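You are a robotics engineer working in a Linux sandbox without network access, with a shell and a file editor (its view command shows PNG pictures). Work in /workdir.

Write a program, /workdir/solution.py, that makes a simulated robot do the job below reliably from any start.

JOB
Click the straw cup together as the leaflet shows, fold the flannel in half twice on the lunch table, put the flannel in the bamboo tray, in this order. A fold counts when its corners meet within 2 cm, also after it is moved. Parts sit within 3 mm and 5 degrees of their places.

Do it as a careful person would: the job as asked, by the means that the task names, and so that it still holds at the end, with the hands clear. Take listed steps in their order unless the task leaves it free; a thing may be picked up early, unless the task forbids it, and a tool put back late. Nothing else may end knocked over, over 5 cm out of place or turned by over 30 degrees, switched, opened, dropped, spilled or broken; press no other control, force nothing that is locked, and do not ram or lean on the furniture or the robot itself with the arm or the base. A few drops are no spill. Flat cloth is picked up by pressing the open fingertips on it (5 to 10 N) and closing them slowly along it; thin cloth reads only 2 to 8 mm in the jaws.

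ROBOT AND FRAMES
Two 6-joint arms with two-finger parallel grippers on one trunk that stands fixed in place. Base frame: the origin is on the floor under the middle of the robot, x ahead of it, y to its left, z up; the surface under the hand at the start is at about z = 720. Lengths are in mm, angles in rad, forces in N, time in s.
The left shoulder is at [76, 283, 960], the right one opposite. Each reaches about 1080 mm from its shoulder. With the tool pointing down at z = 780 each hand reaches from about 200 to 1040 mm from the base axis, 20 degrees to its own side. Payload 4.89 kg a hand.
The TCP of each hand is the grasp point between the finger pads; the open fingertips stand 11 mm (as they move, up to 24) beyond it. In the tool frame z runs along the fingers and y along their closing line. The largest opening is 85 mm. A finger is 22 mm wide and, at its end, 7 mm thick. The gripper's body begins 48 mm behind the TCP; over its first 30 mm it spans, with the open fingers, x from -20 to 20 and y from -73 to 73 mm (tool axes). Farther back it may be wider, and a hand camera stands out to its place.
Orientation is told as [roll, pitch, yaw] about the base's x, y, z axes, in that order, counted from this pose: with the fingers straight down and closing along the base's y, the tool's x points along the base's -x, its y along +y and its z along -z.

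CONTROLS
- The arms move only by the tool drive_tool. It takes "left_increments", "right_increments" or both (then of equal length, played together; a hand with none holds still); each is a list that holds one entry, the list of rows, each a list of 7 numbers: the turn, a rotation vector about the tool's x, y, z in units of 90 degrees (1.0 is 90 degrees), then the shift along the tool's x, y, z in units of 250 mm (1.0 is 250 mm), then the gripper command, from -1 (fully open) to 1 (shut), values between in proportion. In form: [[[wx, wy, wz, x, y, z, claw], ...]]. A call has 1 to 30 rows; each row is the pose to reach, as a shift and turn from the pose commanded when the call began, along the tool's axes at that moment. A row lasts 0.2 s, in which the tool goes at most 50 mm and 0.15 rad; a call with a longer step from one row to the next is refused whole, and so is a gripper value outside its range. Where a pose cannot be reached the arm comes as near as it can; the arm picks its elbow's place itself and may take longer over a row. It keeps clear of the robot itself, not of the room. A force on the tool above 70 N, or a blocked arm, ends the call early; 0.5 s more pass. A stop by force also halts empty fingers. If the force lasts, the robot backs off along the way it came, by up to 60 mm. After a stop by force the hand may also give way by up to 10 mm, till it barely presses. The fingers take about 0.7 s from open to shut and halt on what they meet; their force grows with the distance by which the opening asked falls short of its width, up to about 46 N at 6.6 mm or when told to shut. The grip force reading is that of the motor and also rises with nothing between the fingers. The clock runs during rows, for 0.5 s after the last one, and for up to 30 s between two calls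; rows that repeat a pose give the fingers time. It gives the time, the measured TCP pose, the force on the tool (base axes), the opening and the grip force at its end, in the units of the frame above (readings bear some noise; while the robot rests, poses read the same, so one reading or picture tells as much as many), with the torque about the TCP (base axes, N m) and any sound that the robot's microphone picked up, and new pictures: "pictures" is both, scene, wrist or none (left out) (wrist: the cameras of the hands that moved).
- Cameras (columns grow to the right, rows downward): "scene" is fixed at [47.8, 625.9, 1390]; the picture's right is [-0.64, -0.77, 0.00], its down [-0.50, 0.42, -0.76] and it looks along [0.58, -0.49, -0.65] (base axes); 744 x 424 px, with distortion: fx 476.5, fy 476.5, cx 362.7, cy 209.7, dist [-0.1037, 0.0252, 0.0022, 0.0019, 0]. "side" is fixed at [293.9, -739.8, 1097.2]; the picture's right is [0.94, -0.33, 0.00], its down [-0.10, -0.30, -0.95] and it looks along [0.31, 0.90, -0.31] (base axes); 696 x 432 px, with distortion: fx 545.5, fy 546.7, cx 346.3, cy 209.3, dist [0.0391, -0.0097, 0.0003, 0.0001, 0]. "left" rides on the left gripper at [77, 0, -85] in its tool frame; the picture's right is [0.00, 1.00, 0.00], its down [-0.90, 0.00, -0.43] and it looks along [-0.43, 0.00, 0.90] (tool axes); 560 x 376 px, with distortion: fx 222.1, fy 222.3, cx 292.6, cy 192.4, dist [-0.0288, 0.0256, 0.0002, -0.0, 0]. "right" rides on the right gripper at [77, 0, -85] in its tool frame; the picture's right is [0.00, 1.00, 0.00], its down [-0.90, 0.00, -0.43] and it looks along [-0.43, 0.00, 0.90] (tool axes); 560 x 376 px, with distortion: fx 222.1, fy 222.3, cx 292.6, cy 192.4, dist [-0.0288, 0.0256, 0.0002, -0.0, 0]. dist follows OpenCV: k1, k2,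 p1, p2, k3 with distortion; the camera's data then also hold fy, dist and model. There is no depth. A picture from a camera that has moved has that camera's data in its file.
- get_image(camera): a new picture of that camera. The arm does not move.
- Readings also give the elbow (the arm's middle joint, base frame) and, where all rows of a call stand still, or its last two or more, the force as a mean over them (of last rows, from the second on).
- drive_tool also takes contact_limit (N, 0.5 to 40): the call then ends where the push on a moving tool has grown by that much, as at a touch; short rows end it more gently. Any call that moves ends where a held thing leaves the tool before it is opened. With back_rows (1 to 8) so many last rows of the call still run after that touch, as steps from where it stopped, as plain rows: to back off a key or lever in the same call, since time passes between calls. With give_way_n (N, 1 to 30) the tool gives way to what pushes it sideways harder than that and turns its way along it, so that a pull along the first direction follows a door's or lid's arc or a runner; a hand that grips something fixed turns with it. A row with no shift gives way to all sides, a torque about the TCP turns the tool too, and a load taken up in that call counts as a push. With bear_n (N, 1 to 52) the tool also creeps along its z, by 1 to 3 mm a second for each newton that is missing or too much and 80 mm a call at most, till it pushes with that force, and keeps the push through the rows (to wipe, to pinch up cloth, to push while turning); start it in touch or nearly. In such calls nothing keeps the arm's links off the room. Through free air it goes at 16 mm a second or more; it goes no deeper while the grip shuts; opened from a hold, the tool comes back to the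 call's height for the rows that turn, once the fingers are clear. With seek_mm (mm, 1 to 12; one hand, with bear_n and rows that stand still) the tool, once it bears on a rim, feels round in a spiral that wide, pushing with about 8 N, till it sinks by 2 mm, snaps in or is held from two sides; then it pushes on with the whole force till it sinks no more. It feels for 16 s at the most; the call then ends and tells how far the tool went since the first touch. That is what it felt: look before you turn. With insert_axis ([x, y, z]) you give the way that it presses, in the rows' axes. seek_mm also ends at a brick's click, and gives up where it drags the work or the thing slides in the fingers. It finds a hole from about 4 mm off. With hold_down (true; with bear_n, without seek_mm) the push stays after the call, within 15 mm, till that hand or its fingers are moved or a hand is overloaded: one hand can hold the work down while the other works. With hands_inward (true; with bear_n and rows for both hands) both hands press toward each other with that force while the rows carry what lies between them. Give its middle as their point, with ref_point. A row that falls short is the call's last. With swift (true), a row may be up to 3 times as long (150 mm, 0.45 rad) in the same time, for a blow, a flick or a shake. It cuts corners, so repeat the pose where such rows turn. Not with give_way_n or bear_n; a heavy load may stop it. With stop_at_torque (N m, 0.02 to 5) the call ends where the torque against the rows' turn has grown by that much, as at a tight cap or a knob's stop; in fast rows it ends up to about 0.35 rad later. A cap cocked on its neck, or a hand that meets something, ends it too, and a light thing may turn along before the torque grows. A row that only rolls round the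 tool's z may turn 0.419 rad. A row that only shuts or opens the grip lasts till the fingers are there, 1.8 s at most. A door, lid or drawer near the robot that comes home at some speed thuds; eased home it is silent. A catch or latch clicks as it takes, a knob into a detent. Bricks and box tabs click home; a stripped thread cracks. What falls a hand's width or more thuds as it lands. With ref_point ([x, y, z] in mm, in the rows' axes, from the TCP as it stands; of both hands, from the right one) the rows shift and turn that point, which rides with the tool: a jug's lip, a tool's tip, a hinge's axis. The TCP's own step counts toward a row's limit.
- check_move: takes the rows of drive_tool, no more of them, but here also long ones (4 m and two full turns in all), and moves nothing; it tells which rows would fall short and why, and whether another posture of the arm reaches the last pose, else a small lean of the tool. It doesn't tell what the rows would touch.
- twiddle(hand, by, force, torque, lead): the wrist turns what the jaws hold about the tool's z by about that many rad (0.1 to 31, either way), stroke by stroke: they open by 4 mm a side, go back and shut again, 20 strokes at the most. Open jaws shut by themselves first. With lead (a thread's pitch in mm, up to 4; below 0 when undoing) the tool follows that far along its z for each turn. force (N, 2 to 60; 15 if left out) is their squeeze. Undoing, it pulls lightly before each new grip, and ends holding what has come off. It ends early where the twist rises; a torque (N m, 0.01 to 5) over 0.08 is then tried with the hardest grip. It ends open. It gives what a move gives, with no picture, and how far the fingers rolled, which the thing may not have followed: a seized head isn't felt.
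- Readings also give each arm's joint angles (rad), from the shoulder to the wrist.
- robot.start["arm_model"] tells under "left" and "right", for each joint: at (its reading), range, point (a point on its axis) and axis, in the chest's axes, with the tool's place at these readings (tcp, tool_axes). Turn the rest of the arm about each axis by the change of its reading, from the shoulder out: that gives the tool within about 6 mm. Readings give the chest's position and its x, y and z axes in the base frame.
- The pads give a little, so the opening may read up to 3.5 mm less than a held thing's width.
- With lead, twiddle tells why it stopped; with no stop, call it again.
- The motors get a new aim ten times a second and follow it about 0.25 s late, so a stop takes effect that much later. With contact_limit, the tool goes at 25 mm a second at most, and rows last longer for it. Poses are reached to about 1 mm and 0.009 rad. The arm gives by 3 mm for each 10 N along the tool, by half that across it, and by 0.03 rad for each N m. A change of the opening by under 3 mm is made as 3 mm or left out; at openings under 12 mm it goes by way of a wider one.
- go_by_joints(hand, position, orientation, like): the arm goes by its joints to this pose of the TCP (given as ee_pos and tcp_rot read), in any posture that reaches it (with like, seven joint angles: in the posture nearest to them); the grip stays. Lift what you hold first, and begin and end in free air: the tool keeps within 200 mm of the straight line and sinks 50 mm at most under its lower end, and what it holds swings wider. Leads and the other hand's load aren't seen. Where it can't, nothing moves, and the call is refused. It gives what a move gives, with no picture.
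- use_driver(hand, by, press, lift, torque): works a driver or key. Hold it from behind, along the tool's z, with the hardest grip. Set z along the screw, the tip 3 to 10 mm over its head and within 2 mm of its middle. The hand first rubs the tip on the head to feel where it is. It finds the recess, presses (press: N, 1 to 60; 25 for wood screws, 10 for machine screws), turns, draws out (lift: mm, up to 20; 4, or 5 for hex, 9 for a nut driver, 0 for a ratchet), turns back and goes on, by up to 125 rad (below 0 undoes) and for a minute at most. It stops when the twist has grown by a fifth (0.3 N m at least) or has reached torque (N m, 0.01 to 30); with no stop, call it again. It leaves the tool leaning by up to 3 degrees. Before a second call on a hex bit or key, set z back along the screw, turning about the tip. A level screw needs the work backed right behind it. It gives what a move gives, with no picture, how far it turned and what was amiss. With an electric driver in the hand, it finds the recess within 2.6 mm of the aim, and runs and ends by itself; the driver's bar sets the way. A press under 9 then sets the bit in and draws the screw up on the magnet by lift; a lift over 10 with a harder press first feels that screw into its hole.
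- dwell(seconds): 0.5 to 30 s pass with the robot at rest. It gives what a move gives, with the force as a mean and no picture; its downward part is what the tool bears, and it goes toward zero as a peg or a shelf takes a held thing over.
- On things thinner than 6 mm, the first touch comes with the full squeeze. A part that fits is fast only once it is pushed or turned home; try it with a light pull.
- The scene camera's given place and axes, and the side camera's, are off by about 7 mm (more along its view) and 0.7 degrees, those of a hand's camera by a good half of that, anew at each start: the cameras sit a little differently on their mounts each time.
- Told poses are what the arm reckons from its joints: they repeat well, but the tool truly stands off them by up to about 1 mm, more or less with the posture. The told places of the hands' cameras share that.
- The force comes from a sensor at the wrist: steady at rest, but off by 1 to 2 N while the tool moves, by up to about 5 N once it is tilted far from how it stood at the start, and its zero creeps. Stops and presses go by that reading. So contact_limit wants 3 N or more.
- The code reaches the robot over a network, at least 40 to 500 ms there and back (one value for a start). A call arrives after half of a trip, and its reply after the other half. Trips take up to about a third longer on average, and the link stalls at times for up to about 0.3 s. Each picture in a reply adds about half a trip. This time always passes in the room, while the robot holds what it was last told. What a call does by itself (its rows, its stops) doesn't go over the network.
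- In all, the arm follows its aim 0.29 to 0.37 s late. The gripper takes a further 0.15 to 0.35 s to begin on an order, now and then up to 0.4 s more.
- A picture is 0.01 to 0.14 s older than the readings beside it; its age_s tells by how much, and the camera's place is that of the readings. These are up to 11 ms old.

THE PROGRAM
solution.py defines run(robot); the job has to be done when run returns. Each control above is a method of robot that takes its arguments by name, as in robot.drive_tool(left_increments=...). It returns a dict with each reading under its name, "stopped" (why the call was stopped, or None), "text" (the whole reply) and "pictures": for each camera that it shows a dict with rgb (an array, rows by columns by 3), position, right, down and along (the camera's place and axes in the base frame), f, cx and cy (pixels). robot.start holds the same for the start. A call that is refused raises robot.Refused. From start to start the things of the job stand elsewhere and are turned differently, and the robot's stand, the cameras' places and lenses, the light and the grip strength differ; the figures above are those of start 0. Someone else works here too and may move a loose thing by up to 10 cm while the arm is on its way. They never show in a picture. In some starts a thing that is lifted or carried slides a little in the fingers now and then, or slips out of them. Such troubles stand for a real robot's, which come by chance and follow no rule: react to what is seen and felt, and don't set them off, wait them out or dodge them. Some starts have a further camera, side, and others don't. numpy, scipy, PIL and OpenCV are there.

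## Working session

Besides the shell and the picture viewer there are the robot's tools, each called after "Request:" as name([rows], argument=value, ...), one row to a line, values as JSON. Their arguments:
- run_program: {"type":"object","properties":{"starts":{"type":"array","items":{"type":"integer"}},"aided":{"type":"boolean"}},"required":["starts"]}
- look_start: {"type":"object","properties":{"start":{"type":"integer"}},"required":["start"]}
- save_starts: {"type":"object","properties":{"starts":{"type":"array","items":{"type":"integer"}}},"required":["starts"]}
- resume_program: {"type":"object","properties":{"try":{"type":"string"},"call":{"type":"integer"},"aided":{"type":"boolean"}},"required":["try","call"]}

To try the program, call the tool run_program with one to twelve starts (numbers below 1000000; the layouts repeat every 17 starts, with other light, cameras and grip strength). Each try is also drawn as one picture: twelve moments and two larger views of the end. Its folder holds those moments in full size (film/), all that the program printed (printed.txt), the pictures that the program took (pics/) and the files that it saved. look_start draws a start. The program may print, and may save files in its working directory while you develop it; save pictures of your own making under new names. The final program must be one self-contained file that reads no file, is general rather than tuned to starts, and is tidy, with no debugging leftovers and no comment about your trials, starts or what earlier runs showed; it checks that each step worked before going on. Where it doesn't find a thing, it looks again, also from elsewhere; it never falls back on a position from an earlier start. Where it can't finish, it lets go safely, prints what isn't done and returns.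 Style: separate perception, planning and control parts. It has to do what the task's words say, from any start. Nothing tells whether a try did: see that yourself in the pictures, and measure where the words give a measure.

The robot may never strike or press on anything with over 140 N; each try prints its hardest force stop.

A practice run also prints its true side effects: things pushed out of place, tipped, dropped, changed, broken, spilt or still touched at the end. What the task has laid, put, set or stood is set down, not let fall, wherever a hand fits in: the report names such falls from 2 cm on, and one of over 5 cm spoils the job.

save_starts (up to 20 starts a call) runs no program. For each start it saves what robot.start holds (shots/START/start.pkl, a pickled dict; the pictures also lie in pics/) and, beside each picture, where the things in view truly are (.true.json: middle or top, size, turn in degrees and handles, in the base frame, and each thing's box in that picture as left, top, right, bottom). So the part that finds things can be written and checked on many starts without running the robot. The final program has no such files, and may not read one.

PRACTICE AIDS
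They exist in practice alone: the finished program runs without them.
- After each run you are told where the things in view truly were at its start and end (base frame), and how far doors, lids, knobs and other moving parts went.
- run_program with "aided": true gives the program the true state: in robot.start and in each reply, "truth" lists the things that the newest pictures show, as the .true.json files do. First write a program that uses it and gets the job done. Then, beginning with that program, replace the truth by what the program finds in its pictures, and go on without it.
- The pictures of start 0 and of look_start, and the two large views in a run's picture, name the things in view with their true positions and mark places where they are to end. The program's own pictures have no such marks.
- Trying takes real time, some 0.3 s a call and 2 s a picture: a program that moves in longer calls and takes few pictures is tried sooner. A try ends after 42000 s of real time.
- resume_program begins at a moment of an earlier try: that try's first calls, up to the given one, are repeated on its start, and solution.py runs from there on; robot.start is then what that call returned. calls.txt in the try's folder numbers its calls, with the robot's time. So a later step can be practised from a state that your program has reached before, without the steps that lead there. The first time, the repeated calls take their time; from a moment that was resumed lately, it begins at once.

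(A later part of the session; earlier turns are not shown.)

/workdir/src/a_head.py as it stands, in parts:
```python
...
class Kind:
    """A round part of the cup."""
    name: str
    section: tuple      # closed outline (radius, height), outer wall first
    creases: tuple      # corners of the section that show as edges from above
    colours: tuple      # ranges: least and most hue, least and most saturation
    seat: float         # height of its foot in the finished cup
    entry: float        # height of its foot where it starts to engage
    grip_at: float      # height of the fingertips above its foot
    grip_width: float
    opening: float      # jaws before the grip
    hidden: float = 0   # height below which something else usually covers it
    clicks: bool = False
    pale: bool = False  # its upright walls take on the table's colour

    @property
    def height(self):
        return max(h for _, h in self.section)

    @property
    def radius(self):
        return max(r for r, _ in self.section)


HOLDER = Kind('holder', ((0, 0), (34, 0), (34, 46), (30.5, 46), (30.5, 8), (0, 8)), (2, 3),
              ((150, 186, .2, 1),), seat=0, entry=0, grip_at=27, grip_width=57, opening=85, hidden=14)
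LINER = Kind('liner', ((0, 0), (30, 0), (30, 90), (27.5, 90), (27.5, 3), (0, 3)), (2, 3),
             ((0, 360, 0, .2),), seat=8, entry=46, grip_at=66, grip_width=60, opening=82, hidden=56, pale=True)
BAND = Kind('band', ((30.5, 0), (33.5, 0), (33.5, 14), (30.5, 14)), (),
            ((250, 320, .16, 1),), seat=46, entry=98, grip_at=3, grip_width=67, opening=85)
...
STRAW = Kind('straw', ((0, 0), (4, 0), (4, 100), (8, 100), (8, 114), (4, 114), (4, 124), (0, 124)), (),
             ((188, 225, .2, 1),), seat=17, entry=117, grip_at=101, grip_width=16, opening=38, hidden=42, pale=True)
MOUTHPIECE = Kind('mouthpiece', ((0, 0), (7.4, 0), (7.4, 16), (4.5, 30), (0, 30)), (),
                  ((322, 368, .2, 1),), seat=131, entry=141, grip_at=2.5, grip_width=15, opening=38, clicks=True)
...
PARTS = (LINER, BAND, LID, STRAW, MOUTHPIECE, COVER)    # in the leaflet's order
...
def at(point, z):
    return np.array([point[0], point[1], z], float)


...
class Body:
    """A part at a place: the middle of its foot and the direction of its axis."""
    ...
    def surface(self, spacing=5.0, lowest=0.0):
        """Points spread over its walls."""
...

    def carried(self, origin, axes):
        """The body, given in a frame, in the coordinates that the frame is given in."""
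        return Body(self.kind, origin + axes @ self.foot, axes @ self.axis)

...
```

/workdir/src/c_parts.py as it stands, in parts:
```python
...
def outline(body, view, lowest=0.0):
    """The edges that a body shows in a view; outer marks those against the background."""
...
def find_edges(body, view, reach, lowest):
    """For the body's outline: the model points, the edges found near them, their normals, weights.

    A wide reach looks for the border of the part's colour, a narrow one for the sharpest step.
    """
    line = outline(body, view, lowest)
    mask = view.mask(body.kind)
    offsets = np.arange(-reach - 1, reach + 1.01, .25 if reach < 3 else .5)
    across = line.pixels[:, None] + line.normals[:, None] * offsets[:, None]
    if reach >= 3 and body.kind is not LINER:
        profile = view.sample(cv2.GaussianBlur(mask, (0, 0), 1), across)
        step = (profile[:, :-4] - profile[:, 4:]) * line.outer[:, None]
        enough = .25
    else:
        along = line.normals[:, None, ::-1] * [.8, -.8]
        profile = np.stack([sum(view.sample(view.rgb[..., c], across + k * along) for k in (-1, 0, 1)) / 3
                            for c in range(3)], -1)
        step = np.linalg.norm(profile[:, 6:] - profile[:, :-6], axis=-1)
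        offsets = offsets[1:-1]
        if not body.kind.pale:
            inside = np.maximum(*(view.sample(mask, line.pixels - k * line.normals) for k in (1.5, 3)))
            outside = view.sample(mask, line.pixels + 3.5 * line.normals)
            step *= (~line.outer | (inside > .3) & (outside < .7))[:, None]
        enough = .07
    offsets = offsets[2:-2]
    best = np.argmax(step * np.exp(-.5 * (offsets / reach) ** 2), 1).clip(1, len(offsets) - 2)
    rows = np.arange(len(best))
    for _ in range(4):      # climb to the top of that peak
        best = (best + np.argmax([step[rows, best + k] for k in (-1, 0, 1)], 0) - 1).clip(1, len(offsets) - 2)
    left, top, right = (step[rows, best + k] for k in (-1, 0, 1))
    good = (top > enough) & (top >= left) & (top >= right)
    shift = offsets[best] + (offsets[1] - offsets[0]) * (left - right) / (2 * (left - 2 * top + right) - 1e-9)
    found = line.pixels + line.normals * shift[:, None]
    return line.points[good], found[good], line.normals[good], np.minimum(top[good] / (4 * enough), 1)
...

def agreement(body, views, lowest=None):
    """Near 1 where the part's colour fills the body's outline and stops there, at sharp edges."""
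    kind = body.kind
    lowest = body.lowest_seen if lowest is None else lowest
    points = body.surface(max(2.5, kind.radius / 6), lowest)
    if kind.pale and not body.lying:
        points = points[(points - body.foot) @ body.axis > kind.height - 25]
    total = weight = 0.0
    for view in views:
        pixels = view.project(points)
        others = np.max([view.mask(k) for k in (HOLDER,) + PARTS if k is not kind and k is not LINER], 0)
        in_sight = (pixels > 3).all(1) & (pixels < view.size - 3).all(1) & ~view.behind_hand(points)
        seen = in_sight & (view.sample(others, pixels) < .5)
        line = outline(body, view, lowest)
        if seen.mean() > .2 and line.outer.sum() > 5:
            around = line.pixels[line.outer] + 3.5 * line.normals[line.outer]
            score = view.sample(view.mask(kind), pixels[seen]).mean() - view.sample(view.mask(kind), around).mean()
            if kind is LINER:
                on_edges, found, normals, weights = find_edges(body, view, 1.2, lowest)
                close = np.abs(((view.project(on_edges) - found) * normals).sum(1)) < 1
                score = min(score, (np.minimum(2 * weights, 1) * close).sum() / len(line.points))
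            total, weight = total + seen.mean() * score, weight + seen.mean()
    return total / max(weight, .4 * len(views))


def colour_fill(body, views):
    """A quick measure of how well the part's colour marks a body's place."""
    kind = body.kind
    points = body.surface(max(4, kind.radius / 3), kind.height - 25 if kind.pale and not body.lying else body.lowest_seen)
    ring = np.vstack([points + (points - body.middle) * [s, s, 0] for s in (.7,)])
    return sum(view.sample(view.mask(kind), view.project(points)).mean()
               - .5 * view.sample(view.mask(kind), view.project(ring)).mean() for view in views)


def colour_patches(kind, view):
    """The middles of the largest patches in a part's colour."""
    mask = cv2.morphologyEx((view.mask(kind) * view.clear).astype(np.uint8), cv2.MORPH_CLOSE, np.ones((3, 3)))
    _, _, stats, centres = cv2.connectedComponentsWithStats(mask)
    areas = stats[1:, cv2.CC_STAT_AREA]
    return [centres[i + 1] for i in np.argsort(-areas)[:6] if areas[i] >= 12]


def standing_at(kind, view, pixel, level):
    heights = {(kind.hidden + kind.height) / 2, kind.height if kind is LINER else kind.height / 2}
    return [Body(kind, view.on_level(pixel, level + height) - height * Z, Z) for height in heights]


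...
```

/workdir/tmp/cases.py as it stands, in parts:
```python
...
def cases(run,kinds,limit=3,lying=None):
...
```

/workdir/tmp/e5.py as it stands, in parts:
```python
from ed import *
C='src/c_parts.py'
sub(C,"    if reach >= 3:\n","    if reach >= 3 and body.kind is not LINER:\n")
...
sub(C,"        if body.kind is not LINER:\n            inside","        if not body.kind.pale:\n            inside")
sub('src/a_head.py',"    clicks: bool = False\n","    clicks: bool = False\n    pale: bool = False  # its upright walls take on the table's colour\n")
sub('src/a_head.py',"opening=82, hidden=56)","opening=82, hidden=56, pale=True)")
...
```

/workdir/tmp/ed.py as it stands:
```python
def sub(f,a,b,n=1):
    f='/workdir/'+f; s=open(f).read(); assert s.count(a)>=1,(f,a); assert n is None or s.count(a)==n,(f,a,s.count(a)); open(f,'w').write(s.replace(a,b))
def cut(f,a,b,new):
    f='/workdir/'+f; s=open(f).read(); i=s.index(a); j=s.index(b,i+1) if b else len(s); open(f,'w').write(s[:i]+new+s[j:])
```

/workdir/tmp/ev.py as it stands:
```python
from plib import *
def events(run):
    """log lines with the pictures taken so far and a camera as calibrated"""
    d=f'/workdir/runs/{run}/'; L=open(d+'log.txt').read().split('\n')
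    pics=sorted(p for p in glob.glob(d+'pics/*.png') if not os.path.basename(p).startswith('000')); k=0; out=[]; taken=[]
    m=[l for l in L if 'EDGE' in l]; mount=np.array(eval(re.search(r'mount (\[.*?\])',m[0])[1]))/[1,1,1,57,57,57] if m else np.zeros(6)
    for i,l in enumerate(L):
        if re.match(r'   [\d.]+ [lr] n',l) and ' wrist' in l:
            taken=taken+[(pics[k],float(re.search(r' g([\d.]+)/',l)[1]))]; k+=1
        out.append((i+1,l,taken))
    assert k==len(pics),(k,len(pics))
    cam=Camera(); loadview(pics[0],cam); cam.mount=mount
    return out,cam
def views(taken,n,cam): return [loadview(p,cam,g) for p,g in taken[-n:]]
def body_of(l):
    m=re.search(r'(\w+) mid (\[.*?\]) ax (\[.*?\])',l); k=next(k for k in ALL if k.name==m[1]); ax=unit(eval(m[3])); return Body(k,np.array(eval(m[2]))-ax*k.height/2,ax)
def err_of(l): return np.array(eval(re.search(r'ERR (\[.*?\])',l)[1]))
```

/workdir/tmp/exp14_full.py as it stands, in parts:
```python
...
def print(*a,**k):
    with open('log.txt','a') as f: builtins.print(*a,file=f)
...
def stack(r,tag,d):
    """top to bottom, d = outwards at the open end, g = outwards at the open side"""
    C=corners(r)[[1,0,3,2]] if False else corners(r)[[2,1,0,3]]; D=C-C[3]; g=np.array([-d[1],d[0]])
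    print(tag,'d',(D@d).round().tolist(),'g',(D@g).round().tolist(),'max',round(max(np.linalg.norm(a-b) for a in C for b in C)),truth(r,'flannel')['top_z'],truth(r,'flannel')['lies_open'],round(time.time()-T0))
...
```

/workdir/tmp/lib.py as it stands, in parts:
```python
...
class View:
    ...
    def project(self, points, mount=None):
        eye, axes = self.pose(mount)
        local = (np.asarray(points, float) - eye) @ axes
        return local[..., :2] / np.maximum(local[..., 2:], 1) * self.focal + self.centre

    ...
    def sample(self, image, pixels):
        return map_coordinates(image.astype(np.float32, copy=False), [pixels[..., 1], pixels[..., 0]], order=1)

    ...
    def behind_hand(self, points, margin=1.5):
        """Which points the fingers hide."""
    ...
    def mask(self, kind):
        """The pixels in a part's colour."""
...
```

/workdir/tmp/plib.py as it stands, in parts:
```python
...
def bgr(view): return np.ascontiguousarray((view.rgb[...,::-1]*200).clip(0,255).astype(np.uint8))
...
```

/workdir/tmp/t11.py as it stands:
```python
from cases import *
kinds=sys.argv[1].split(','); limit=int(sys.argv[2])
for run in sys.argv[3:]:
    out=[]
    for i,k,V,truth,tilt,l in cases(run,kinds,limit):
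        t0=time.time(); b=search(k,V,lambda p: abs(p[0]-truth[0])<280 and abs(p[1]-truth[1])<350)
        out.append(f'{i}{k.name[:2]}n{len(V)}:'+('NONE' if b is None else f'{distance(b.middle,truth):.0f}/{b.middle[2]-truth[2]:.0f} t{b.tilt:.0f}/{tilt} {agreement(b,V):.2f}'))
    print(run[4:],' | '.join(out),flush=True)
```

```bash
cd /workdir && awk '/>> add straw/{c++} c==1' runs/017_start8/log.txt | cut -c1-260 | sed -n '1,45p'; cat tmp/t9.py
```

```text
>> add straw
>> pick_up straw
>> reach_for straw
>> look_closely straw
   202.7 r n11 [819.8, -276.1, 166.0] > [819.4, -275.8, 164.4] y15 l0 F[-0.3, 0.1, 0.2] g60.4/0.1 wrist  
   204.3 r n4 [745.4, -296.0, 166.0] > [744.8, -296.1, 164.8] y15 l0 F[-0.2, 0.1, 0.1] g60.4/0.1 wrist  
<< search straw straw mid [742.2, -290.1, 69.5] ax [-0.019, -0.008, 1.0] ERR [1.2, 1.9, -0.5] tilt 1/0
<< look_closely  straw mid [741.4, -290.3, 70.0] ax [-0.006, -0.003, 1.0] ERR [0.4, 1.7, 0.0] tilt 0/0
   206.6 r n3 [740.9, -290.6, 166.0] > [740.5, -290.8, 165.5] y15 l0 F[0.1, -0.4, -0.3] g38.4/0.1  
   208.7 r n7 [741.1, -290.5, 133.0] > [740.6, -290.7, 131.4] y15 l0 F[-0.4, -0.1, 0.7] g38.4/0.0 6  
   210.0 r n3 [741.1, -290.5, 133.0] > [740.6, -290.7, 131.5] y15 l0 F[-0.4, 0.3, 0.5] g38.4/0.1 wrist  
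   AGREE 0.65 straw mid [741.6, -292.0, 70.0] ax [-0.017, 0.015, 1.0] ERR [0.6, -0.0, 0.0] tilt 1/0
<< reach_for  (straw mid [741.4, -290.3, 70.0] ax [-0.006, -0.003, 1.0] ERR [0.4, 1.7, 0.0] tilt 0/0, Way([741.1, -290.5, 133.0] yaw 15 lean 0))
   211.9 r n2 [741.1, -290.5, 133.0] > [740.6, -290.7, 131.5] y15 l0 F[-0.4, 0.3, 0.7] g15.6/32.8  
<< pick_up  (straw mid [-0.9, 0.0, 61.5] ax [0.006, 0.0, -1.0], Way([741.1, -290.5, 133.0] yaw 15 lean 0))
>> bring_over_cup straw mid [-0.9, 0.0, 61.5] ax [0.006, 0.0, -1.0]
>> sight_cup lid . 123.50
   215.3 r n13 [619.4, -370.3, 258.5] > [619.7, -370.6, 258.1] y0 l1 F[-0.2, 0.1, 0.1] g15.6/32.4 wrist  
   AGREE 0.79 lid mid [543.4, -370.8, 103.0] ax [0.0, 0.0, 1.0] ERR [-0.6, 0.2, 0.0] tilt 0/0
<< sight_cup  .
   SEEN lid mid [543.4, -370.8, 103.0] ax [0.0, 0.0, 1.0] ERR [-0.6, 0.2, 0.0] tilt 0/0
<< bring_over_cup  straw mid [-2.0, -1.5, 61.8] ax [0.027, 0.037, -0.999]
   HELD straw mid [620.9, -372.1, 196.3] ax [-0.013, 0.037, 0.999] ERR [1.9, -0.1, 0.3] tilt 2/1
>> lower_into_cup straw mid [-2.0, -1.5, 61.8] ax [0.027, 0.037, -0.999]
   217.1 r n5 [543.0, -371.5, 256.8] > [543.4, -372.0, 257.0] y0 l3 F[0.1, 0.7, -0.4] g15.6/32.8  
   218.5 r n3 [543.0, -371.5, 243.8] > [543.6, -371.9, 243.5] y0 l3 F[-0.4, 0.2, 0.0] g15.6/32.6 5  
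   219.6 r n2 [543.0, -371.2, 243.8] > [543.5, -371.9, 243.5] y0 l3 F[-0.3, 0.1, 0.1] g15.6/32.7  
   220.8 r n2 [543.0, -370.9, 243.8] > [542.8, -371.2, 243.7] y0 l3 F[-0.3, -0.1, 0.2] g15.6/32.7  
   221.9 r n2 [543.8, -371.3, 243.8] > [543.5, -372.0, 243.7] y0 l3 F[-0.7, 0.1, 0.2] g15.6/32.8  
   223.2 r n29 [543.8, -371.3, 128.8] > [543.8, -372.3, 241.3] y0 l3 F[-0.5, -0.3, 1.7] g15.6/32.7 9 stopped in row 4 (right hand): the force on the tool changed by as much as  
>> feel_for_hole
   240.6 r n3 [543.8, -372.3, 241.3] > [544.7, -371.9, 239.6] y0 l3 F[-0.1, -0.6, 9.4] g15.6/33.3 12 4 [-0.029995500202495657, -0.03597602921754365, 0.9989023952766058]  the right tool went since the first touch: [0.7, 0.1, -1.3]
   241.5 r n1 [543.8, -372.3, 244.1] > [544.4, -371.4, 239.8] y0 l3 F[0.1, -0.6, 3.3] g15.6/33.0  
<< lower_into_cup  False
   242.7 r n2 [544.4, -371.4, 264.8] > [543.9, -371.2, 263.7] y-0 l3 F[-0.5, 0.4, -0.5] g15.6/33.0  
>> bring_over_cup straw mid [-2.0, -1.5, 61.8] ax [0.027, 0.037, -0.999]
>> sight_cup lid . 123.69
   244.8 r n7 [618.1, -367.6, 258.7] > [617.1, -367.2, 257.3] y0 l3 F[-1.1, -0.2, -0.2] g15.6/33.1 wrist  
   AGREE 0.91 lid mid [543.3, -370.0, 103.0] ax [0.0, 0.0, 1.0] ERR [-0.7, 1.0, 0.0] tilt 0/0
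<< sight_cup  .
   SEEN lid mid [543.3, -370.0, 103.0] ax [0.0, 0.0, 1.0] ERR [-0.7, 1.0, 0.0] tilt 0/0
<< bring_over_cup  straw mid [-2.0, -0.7, 61.6] ax [0.013, 0.022, -1.0]
   HELD straw mid [617.1, -365.5, 195.7] ax [0.019, -0.018, 1.0] ERR [2.1, -0.5, -1.3] tilt 2/4
>> lower_into_cup straw mid [-2.0, -0.7, 61.6] ax [0.013, 0.022, -1.0]
   246.7 r n5 [542.2, -370.6, 256.7] > [541.5, -370.8, 255.8] y0 l2 F[-0.1, 0.3, 0.2] g15.6/33.3  
from ev import *
ims=[]
for run in ('017_start7','017_start8','017_start9','017_start10','017_start14'):
    E,cam=events(run)
    i,l,t=next(e for e in E if 'HELD straw' in e[1]); v,=views(t,1,cam); b=body_of(l)
    im=crop(v,b,340); ims.append(im[:,60:280]); print(run,l[:110])
cv2.imwrite('tmp/o.png',np.hstack(ims))
```

```bash
cd /workdir && cat > tmp/t9.py <<'E'
from ev import *
ims=[]
for run in ('017_start7','017_start8','017_start9','017_start10','017_start14','016_start4'):
    E,cam=events(run)
    i,l,t=next(e for e in E if 'HELD straw' in e[1]); v,=views(t,1,cam); b=body_of(l)
    q=v.project(b.surface()); m=(q.min(0)+q.max(0))/2; h=(q.max(0)-q.min(0)).max()/2+25; S=500/2/h
    M=np.array([[S,0,150-S*m[0]],[0,S,250-S*m[1]]]); im=cv2.warpAffine(bgr(v),M,(300,500),flags=cv2.INTER_CUBIC)
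    ims.append(im); print(run,l[:110])
cv2.imwrite('tmp/o.png',np.hstack(ims))
E
python3 tmp/t9.py
```

```text
017_start7    HELD straw mid [569.0, -594.2, 196.1] ax [-0.005, -0.015, 1.0] ERR [1.0, -0.2, 0.1] tilt 1/1
017_start8    HELD straw mid [620.9, -372.1, 196.3] ax [-0.013, 0.037, 0.999] ERR [1.9, -0.1, 0.3] tilt 2/1
017_start9    HELD straw mid [568.5, -581.9, 197.2] ax [0.0, 0.001, 1.0] ERR [1.5, -0.9, 0.2] tilt 0/1
017_start10    HELD straw mid [547.9, -473.1, 229.1] ax [-0.005, -0.013, 1.0] ERR [0.9, 0.9, 0.1] tilt 1/1
017_start14    HELD straw mid [451.4, -520.7, 229.9] ax [0.001, -0.011, 1.0] ERR [0.4, -1.7, 0.9] tilt 1/1
016_start4    HELD straw mid [617.0, -544.2, 197.5] ax [0.001, -0.006, 1.0] ERR [-1.0, -1.2, -0.5] tilt 0/2
```

View /workdir/tmp/o.png

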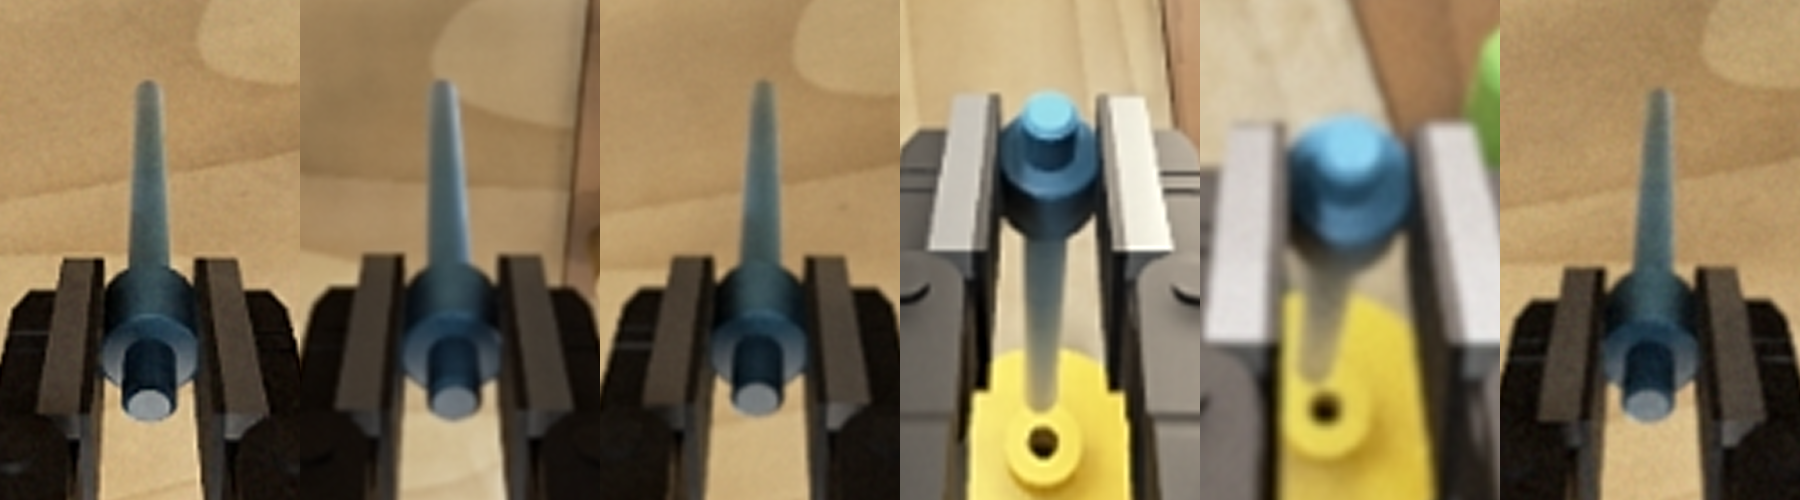

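```bash
cd /workdir && cat > tmp/t12.py <<'E'
from cases import *
rows=[]
for run in ('017_start1','017_start3','017_start5','016_start4','017_start14','017_start10'):
    row=[]
    for i,k,V,truth,tilt,l in cases(run,['liner'],1):
        b=Body(LINER,at(truth,truth[2]-45),Z)
        for v in V:
            q=v.project(b.surface()); m=(q.min(0)+q.max(0))/2; h=(q.max(0)-q.min(0)).max()/2+12; S=200/2/h
            M=np.array([[S,0,100-S*m[0]],[0,S,100-S*m[1]]]); im=cv2.warpAffine(bgr(v),M,(200,200),flags=cv2.INTER_CUBIC)
            mk=cv2.warpAffine(v.mask(LINER),M,(200,200))>.5
            cs=cv2.findContours(mk.astype(np.uint8),cv2.RETR_LIST,cv2.CHAIN_APPROX_NONE)[0]; cv2.drawContours(im,cs,-1,(0,0,255),1)
            row.append(im)
    row=(row+[np.zeros((200,200,3),np.uint8)]*8)[:8]; rows.append(np.hstack(row))
cv2.imwrite('tmp/o.png',np.vstack(rows))
E
python3 tmp/t12.py
```

```text
(no output)
```

View /workdir/tmp/o.png

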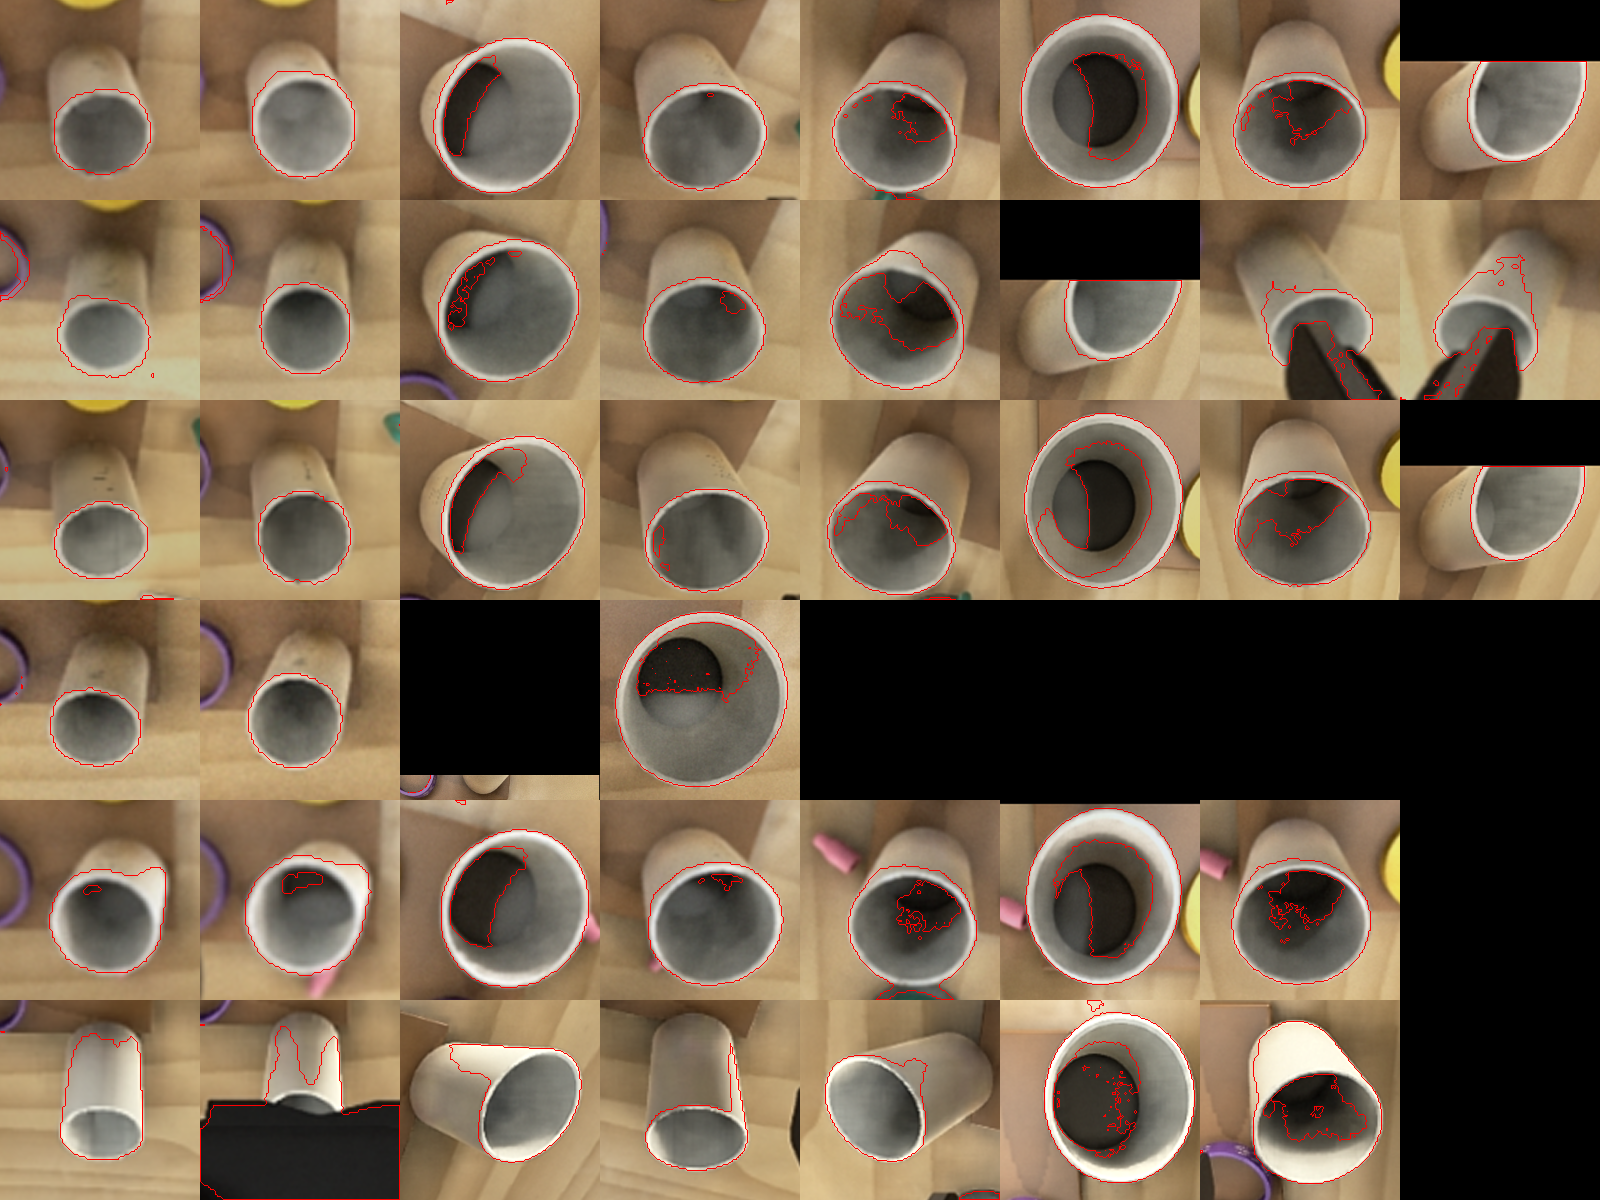

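```bash
cd /workdir && cat > tmp/t12.py <<'E'
from cases import *
rows=[]
for run,kn in (('017_start14','straw'),('017_start6','straw'),('017_start7','straw'),('017_start9','straw'),('017_start6','mouthpiece')):
    row=[]
    for i,k,V,truth,tilt,l in cases(run,[kn],1,True):
        for v in V:
            q=v.project(truth+np.array([[k.height*.6,0,0],[0,k.height*.6,0],[-k.height*.6,0,0],[0,-k.height*.6,0]])); m=v.project(truth); h=(q.max(0)-q.min(0)).max()/2+6; S=250/2/h
            M=np.array([[S,0,125-S*m[0]],[0,S,125-S*m[1]]]); im=cv2.warpAffine(bgr(v),M,(250,250),flags=cv2.INTER_CUBIC)
            mk=cv2.warpAffine(v.mask(k),M,(250,250))>.5
            cs=cv2.findContours(mk.astype(np.uint8),cv2.RETR_LIST,cv2.CHAIN_APPROX_NONE)[0]; cv2.drawContours(im,cs,-1,(0,0,255),1)
            row.append(im)
    row=(row+[np.zeros((250,250,3),np.uint8)]*6)[:6]; rows.append(np.hstack(row))
cv2.imwrite('tmp/o.png',np.vstack(rows))
E
python3 tmp/t12.py
```

```text
(no output)
```

View /workdir/tmp/o.png

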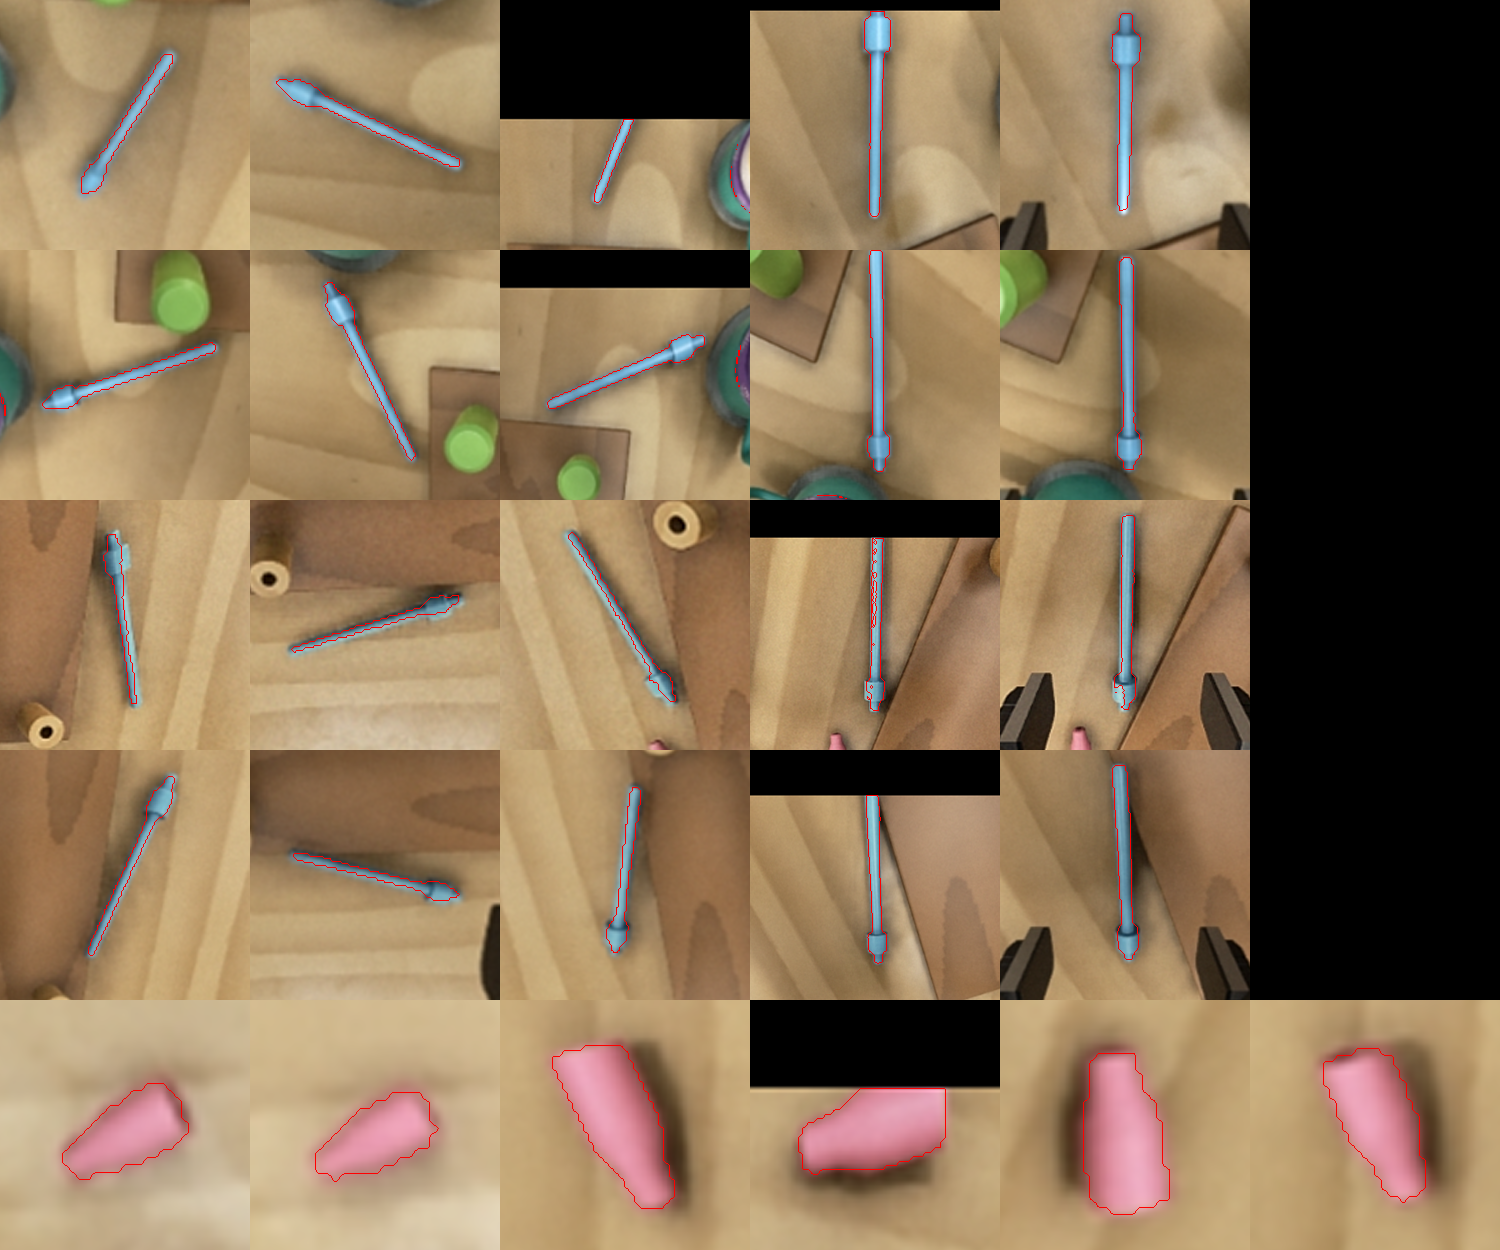

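```bash
cd /workdir && cp -r src tmp/src_before_e6 && cat > tmp/e6.py <<'E'
from ed import *
sub('src/a_head.py',"    pale: bool = False  # its upright walls take on the table's colour\n",
"    contrast: tuple = None      # for a pale part: the mix of red, green and blue in which it stands out\n    coloured: float = 0         # height below which its upright wall takes on the table's colour\n")
sub('src/a_head.py',"opening=82, hidden=56, pale=True)","opening=82, hidden=56,\n             contrast=(0, 0, 1), coloured=89)")
sub('src/a_head.py',"opening=38, hidden=42, pale=True)","opening=38, hidden=42,\n             contrast=(-1, 0, 1), coloured=100)")
sub('src/a_head.py',"((188, 225, .2, 1),)","((186, 225, .2, 1),)")
sub('src/a_head.py','''    def carried(self''','''    def coloured_surface(self, spacing, lowest):
        return self.surface(spacing, lowest if self.lying else max(lowest, self.kind.coloured))

    def carried(self''')
cut('src/c_parts.py','''    A wide reach looks for the border''','''    offsets = offsets[2:-2]
    best''','''    A wide reach looks for the border of the part's colour, a narrow one for the sharpest step.
    """
    kind, line = body.kind, outline(body, view, lowest)
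    mask = view.mask(kind)
    offsets = np.arange(-reach - 1, reach + 1.01, .25 if reach < 3 else .5)
    across = line.pixels[:, None] + line.normals[:, None] * offsets[:, None]
    if reach >= 3 and not kind.contrast:
        profile = view.sample(cv2.GaussianBlur(mask, (0, 0), 1), across)
        step = (profile[:, :-4] - profile[:, 4:]) * line.outer[:, None]
        enough = .25
    else:
        along = line.normals[:, None, ::-1] * [.8, -.8]
        profile = np.stack([sum(view.sample(view.rgb[..., c], across + k * along) for k in (-1, 0, 1)) / 3
                            for c in range(3)], -1)
        change, offsets, enough = profile[:, :-6] - profile[:, 6:], offsets[1:-1], .07
        if kind.contrast:
            step = change @ kind.contrast
        else:
            inside = np.maximum(*(view.sample(mask, line.pixels - k * line.normals) for k in (1.5, 3)))
            outside = view.sample(mask, line.pixels + 3.5 * line.normals)
            step = np.linalg.norm(change, axis=-1) * (~line.outer | (inside > .3) & (outside < .7))[:, None]
''')
cut('src/c_parts.py','def agreement(','def colour_patches','''def agreement(body, views, lowest=None):
    """Near 1 where the part's colour fills the body's outline and stops there; a pale part must show sharp edges."""
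    kind = body.kind
    lowest = body.lowest_seen if lowest is None else lowest
    points = body.coloured_surface(max(2.5, kind.radius / 6), lowest)
    total = weight = 0.0
    for view in views:
        pixels, mask = view.project(points), view.mask(kind)
        others = np.max([view.mask(k) for k in (HOLDER,) + PARTS if k is not kind and k is not LINER], 0)
        in_sight = (pixels > 3).all(1) & (pixels < view.size - 3).all(1) & ~view.behind_hand(points)
        seen = in_sight & (view.sample(others, pixels) < .5)
        line = outline(body, view, lowest)
        if seen.mean() > .2 and line.outer.sum() > 5:
            around = line.pixels[line.outer] + 3.5 * line.normals[line.outer]
            score = view.sample(mask, pixels[seen]).mean() - view.sample(mask, around).mean()
            if kind.contrast:
                on_edges, found, normals, weights = find_edges(body, view, 1.2, lowest)
                close = np.abs(((view.project(on_edges) - found) * normals).sum(1)) < 1.2
                score = min(2 * score, (np.minimum(2 * weights, 1) * close).sum() / len(line.points))
            total, weight = total + seen.mean() * score, weight + seen.mean()
    return total / max(weight, .4 * len(views))


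def colour_fill(body, views):
    """A quick measure of how well the part's colour marks a body's place."""
    points = body.coloured_surface(max(4, body.kind.radius / 3), body.lowest_seen)
    around = points + (points - body.middle) * [.7, .7, 0]
    return sum(view.sample(view.mask(body.kind), view.project(points)).mean()
               - .5 * view.sample(view.mask(body.kind), view.project(around)).mean() for view in views)


''')
sub('src/c_parts.py',"    heights = {(kind.hidden + kind.height) / 2, kind.height if kind is LINER else kind.height / 2}","    heights = {(kind.hidden + kind.height) / 2, (kind.coloured + kind.height) / 2}")
E
python3 tmp/e6.py && (python3 tmp/t11.py liner 2 017_start1 017_start3 017_start5 017_start6 017_start7 016_start4 > tmp/o1.txt & python3 tmp/t11.py liner 2 017_start8 017_start9 017_start10 017_start14 016_start0 016_start10 > tmp/o2.txt; wait; cat tmp/o1.txt tmp/o2.txt)
```

```text
start1 7lin2:3/1 t3/0 0.84 | 21lin3:NONE | 65lin2:0/3 t1/0 0.87 | 77lin3:2/3 t1/0 0.94 | 137lin3:1/2 t0/0 0.94
start3 7lin2:4/-2 t3/0 0.62 | 30lin3:6/8 t6/0 0.47 | 80lin3:2/1 t1/0 0.82 | 97lin3:NONE
start5 7lin2:9/-2 t1/0 0.87 | 21lin3:NONE | 65lin2:1/2 t1/0 0.84 | 77lin3:1/1 t0/0 0.92 | 115lin3:1/1 t0/0 0.91 | 519lin1:1/-3 t1/0 0.89 | 523lin1:0/1 t0/0 0.87
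start6 7lin2:6/-1 t1/0 0.93 | 21lin3:3/3 t1/0 0.63 | 61lin3:2/-0 t0/0 0.97 | 105lin2:2/0 t1/0 0.90
start7 7lin2:3/-1 t1/0 0.97 | 24lin3:1/-0 t2/0 0.88 | 69lin2:1/1 t0/0 0.86
start4 6lin2:3/-1 t2/0 0.96 | 62lin2:1/0 t0/0 0.93 | 65lin2:1/0 t1/0 0.89
start8 7lin2:3/-2 t1/0 0.98 | 21lin3:7/-7 t4/0 0.67 | 65lin2:0/1 t1/0 0.79
start9 7lin2:1/-2 t2/0 0.97 | 21lin3:2/-0 t1/0 0.53 | 63lin3:2/-0 t0/0 0.96 | 89lin3:2/-0 t0/0 0.96 | 131lin2:1/1 t1/0 0.85
start10 7lin2:6/-13 t97/12 0.70 | 21lin3:1/-6 t9/12 0.56 | 66lin2:1/1 t11/12 0.84
start14 7lin2:7/4 t3/0 0.78 | 24lin3:NONE | 68lin2:1/2 t1/0 0.87
start0 6lin2:1/-1 t1/0 0.99 | 55lin2:1/0 t2/0 0.85
start10 6lin2:6/-13 t97/12 0.68 | 84lin2:1/-6 t10/12 0.50 | 123lin2:1/-8 t11/11 0.84
```

```bash
cd /workdir && (python3 tmp/t11.py straw 3 017_start1 017_start3 017_start6 017_start7 016_start4 > tmp/o1.txt & python3 tmp/t11.py straw 3 017_start8 017_start9 017_start10 017_start14 016_start10 > tmp/o2.txt; wait; cat tmp/o1.txt tmp/o2.txt)
```

```text
start1 10stn2:14/-5 t3/0 0.87 | 24stn3:NONE | 80stn3:2/1 t0/0 0.86 | 140stn3:2/0 t0/0 0.85
start3 10stn2:NONE | 15stn2:NONE | 18stn2:6/-3 t0/0 0.91 | 83stn3:2/-1 t0/0 0.85 | 142stn3:2/-0 t1/0 0.84 | 181stn3:2/-1 t0/0 0.85
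start6 10stn2:78/-53 t102/0 0.76 | 24stn3:1/2 t1/0 0.87 | 64stn3:3/-1 t0/0 0.89 | 222stn2:3/-1 t2/0 0.62 | 245stn3:3/-1 t88/88 0.96 | 270stn2:2/-4 t85/88 0.96 | 298stn3:1/2 t85/88 0.97 | 322stn2:1/-1 t87/88 0.93
start7 10stn2:13/-7 t3/0 0.91 | 27stn3:4/-2 t0/0 0.90 | 161stn3:1/-1 t0/0 0.88 | 201stn3:1/-1 t0/0 0.88 | 233stn3:1/-1 t0/0 0.87 | 291stn2:2/0 t3/0 0.63 | 318stn2:1/-1 t2/0 0.63 | 422stn2:1/-2 t87/88 0.93 | 539stn1:NONE
start4 9stn2:9/-6 t4/0 0.92 | 190stn2:1/-1 t3/2 0.76 | 193stn2:2/-0 t3/2 0.61
start8 10stn2:1/-4 t2/0 0.87 | 24stn3:6/-8 t2/0 0.88 | 184stn2:3/-0 t2/0 0.70 | 265stn3:1/1 t90/88 0.96 | 289stn2:1/-0 t87/88 0.95 | 360stn3:0/1 t95/93 0.96 | 384stn2:1/0 t91/93 0.97
start9 10stn2:1/-2 t1/0 0.90 | 24stn3:3/-2 t0/0 0.75 | 66stn3:1/-1 t1/0 0.89 | 92stn3:3/-2 t1/0 0.89 | 251stn2:3/-0 t3/0 0.61 | 263stn3:1/-1 t0/0 0.86 | 278stn2:3/-0 t3/0 0.63 | 385stn2:1/-1 t92/92 0.94
start10 10stn2:40/-57 t93/0 0.55 | 24stn3:1/-9 t2/0 0.87 | 181stn2:1/-0 t2/0 0.63 | 204stn3:0/-0 t90/88 0.96 | 228stn2:0/1 t86/88 0.95 | 299stn3:1/0 t90/88 0.96 | 323stn2:0/-0 t86/88 0.97
start14 10stn2:4/-2 t2/0 0.89 | 27stn3:6/-10 t1/0 0.72 | 179stn2:1/1 t2/0 0.62 | 202stn3:1/3 t90/88 0.97 | 226stn2:1/3 t86/88 0.93 | 238stn3:1/2 t90/88 0.95 | 253stn2:1/2 t87/88 0.95 | 265stn3:1/3 t91/88 0.97
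start10 9stn2:39/-57 t92/0 0.55 | 325stn2:3/-8 t3/3 0.65 | 357stn1:9/6 t104/88 0.99 | 359stn1:12/7 t91/88 0.62 | 361stn1:6/6 t82/88 0.93 | 409stn2:1/-1 t96/88 0.94
```

```bash
cd /workdir && sed -n '383,393p' runs/017_start8/log.txt | cut -c1-330; echo; sed -n '276,284p' runs/017_start6/log.txt | cut -c1-330; echo; sed -n '505,526p' runs/017_start6/log.txt | cut -c1-250
```

```text
   491.6 r n4 [804.9, -267.5, 90.0] > [805.2, -268.3, 89.5] y147 l0 F[-1.0, -0.1, -0.2] g60.8/0.0 wrist  
<< search straw straw mid [802.9, -266.1, 7.7] ax [0.833, -0.551, -0.053] ERR [-1.1, 0.9, -2.3] tilt 93/93
<< look_closely  straw mid [802.8, -266.0, 7.2] ax [0.832, -0.551, -0.057] ERR [-1.2, 1.0, -2.8] tilt 93/93
   495.5 r n7 [889.2, -323.3, 140.0] > [889.2, -324.1, 139.7] y146 l22 F[-0.2, -0.2, -0.5] g33.4/0.1  
   501.2 r n25 [851.6, -298.4, 28.3] > [852.4, -298.6, 27.9] y146 l22 F[-0.7, -0.2, 0.3] g33.4/0.1 6  
   502.6 r n3 [851.6, -298.4, 28.3] > [852.4, -298.7, 28.0] y146 l22 F[-0.8, -0.3, 0.1] g33.4/0.1 wrist  
   504.4 r n5 [889.2, -323.3, 140.0] > [890.1, -323.5, 139.5] y146 l22 F[-0.6, -0.3, -0.4] g33.4/0.0  
>> take_stock
   505.4 r n24 [715.3, -285.8, 245.0] > [887.8, -323.2, 151.2] y147 l22 F[-0.7, -0.2, -0.3] g33.4/0.0  right hand out of reach, approached as far as the arm can: row 1 (row 1: joint 3 at its end (1 is at the shoulder); short by 24.0 mm and 0.0 rad)
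!! take_stock: a move was refused: the rows must be a list of 1 to 30 entries
!! reach_for: a move was refused: the rows must be a list of 1 to 30 entries

   AGREE 0.95 straw mid [649.1, -411.1, -6.4] ax [-0.843, -0.493, 0.215] ERR [-2.9, -3.1, -12.4] tilt 78/88
<< reach_for  (straw mid [651.5, -409.7, -6.4] ax [-0.845, -0.492, 0.208] ERR [-0.5, -1.7, -12.4] tilt 78/88, Way([667.3, -400.5, 26.0] yaw -150 lean 0))
   332.2 r n2 [667.3, -400.5, 26.0] > [666.3, -399.8, 26.1] y-150 l0 F[-0.3, 0.0, 0.9] g7.6/44.0  
>> lay_aside straw mid [651.5, -409.7, -6.4] ax [-0.845, -0.492, 0.208] ERR [-0.5, -1.7, -12.4] tilt 78/88 straw mid [-17.6, 1.2, 32.5] ax [-0.978, 0.003, -0.206]
   338.3 r n26 [663.6, -234.1, 161.0] > [663.8, -233.9, 161.4] y11 l0 F[0.2, -0.7, -0.3] g7.6/43.7  
   343.4 r n21 [659.9, -67.6, 161.0] > [660.2, -67.0, 161.6] y172 l0 F[0.7, -0.5, -0.4] g7.6/43.5  
   345.1 r n30 [659.0, -28.0, 161.0] > [659.6, -40.0, 161.7] y197 l0 F[0.4, 0.2, -0.2] g7.6/43.7  right hand out of reach, approached as far as the arm can: row 4 (row 4: joint 6 at its end (1 is at the shoulder); short by 5.0 mm and 0.105 rad)
!! lay_aside: a move was refused: the rows must be a list of 1 to 30 entries
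!! pick_up: a move was refused: the rows must be a list of 1 to 30 entries

<< look_closely  mouthpiece mid [577.9, -190.3, 4.4] ax [0.421, -0.832, 0.363] ERR [0.9, 0.7, -3.6] tilt 69/102
   680.3 r n6 [601.8, -237.4, 140.0] > [601.1, -236.8, 139.6] y-63 l22 F[0.3, 0.3, -0.2] g33.1/0.0  
   686.1 r n25 [581.4, -197.2, 28.4] > [579.8, -196.7, 27.9] y-63 l22 F[0.6, -0.3, 0.8] g33.1/0.0 6  
   687.6 r n3 [581.4, -197.2, 28.4] > [580.0, -196.7, 28.2] y-63 l22 F[0.5, -0.3, 0.9] g33.1/0.0 wrist  
   AGREE 0.90 mouthpiece mid [578.2, -191.5, 4.4] ax [0.421, -0.831, 0.363] ERR [1.2, -0.5, -3.6] tilt 69/102
<< reach_for  (mouthpiece mid [577.9, -190.3, 4.4] ax [0.421, -0.832, 0.363] ERR [0.9, 0.7, -3.6] tilt 69/102, Way([581.4, -197.2, 28.4] yaw -63 lean 22))
   689.7 r n2 [581.4, -197.2, 28.4] > [580.0, -196.7, 28.2] y-63 l22 F[0.6, -0.4, 0.9] g14.8/43.8  
<< pick_up  (mouthpiece mid [-2.7, 0.0, 24.6] ax [-0.728, -0.0, -0.685], Way([581.4, -197.2, 28.4] yaw -63 lean 22))
>> bring_over_cup mouthpiece mid [-2.7, 0.0, 24.6] ax [-0.728, -0.0, -0.685]
   692.0 r n7 [581.4, -197.2, 193.5] > [579.9, -196.8, 192.8] y-63 l22 F[0.4, 0.6, -0.7] g14.8/43.7  
   695.5 r n12 [552.3, -411.9, 220.8] > [551.7, -410.8, 220.5] y-90 l47 F[-0.4, -0.8, -0.3] g14.8/43.6 wrist  
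<< bring_over_cup  mouthpiece mid [-2.8, 0.1, 24.3] ax [-0.726, 0.0, -0.688]
   HELD mouthpiece mid [551.9, -430.4, 205.9] ax [-0.003, 0.005, 1.0] ERR [0.9, -3.4, -1.1] tilt 0/33
>> lower_into_cup mouthpiece mid [-2.8, 0.1, 24.3] ax [-0.726, 0.0, -0.688]
   697.1 r n3 [552.2, -412.1, 186.7] > [551.9, -411.1, 186.7] y-90 l47 F[-0.3, -0.7, 0.1] g14.8/43.6  
   698.6 r n3 [552.2, -412.1, 173.7] > [551.9, -411.5, 173.3] y-90 l47 F[-0.2, -1.2, 0.3] g14.8/44.1 5  
   699.9 r n2 [552.3, -412.6, 173.7] > [551.9, -411.6, 173.5] y-90 l47 F[-0.2, -1.3, 0.2] g14.8/44.1  
   701.1 r n2 [552.5, -412.9, 173.7] > [552.5, -412.6, 173.5] y-90 l47 F[-0.2, -0.9, 0.7] g14.8/43.4  
   702.4 r n2 [552.0, -412.3, 173.7] > [552.0, -411.4, 173.4] y-90 l47 F[-0.1, -1.5, 0.7] g14.8/43.5  
   704.7 r n7 [552.0, -412.3, 148.7] > [551.7, -410.8, 148.6] y-90 l47 F[0.1, -1.2, 1.3] g14.8/43.7 9  
!! lower_into_cup: the mouthpiece met nothing where the cup should be
>> put_back mouthpiece Way([581.4, -197.2, 28.4] yaw -63 lean 22)
```

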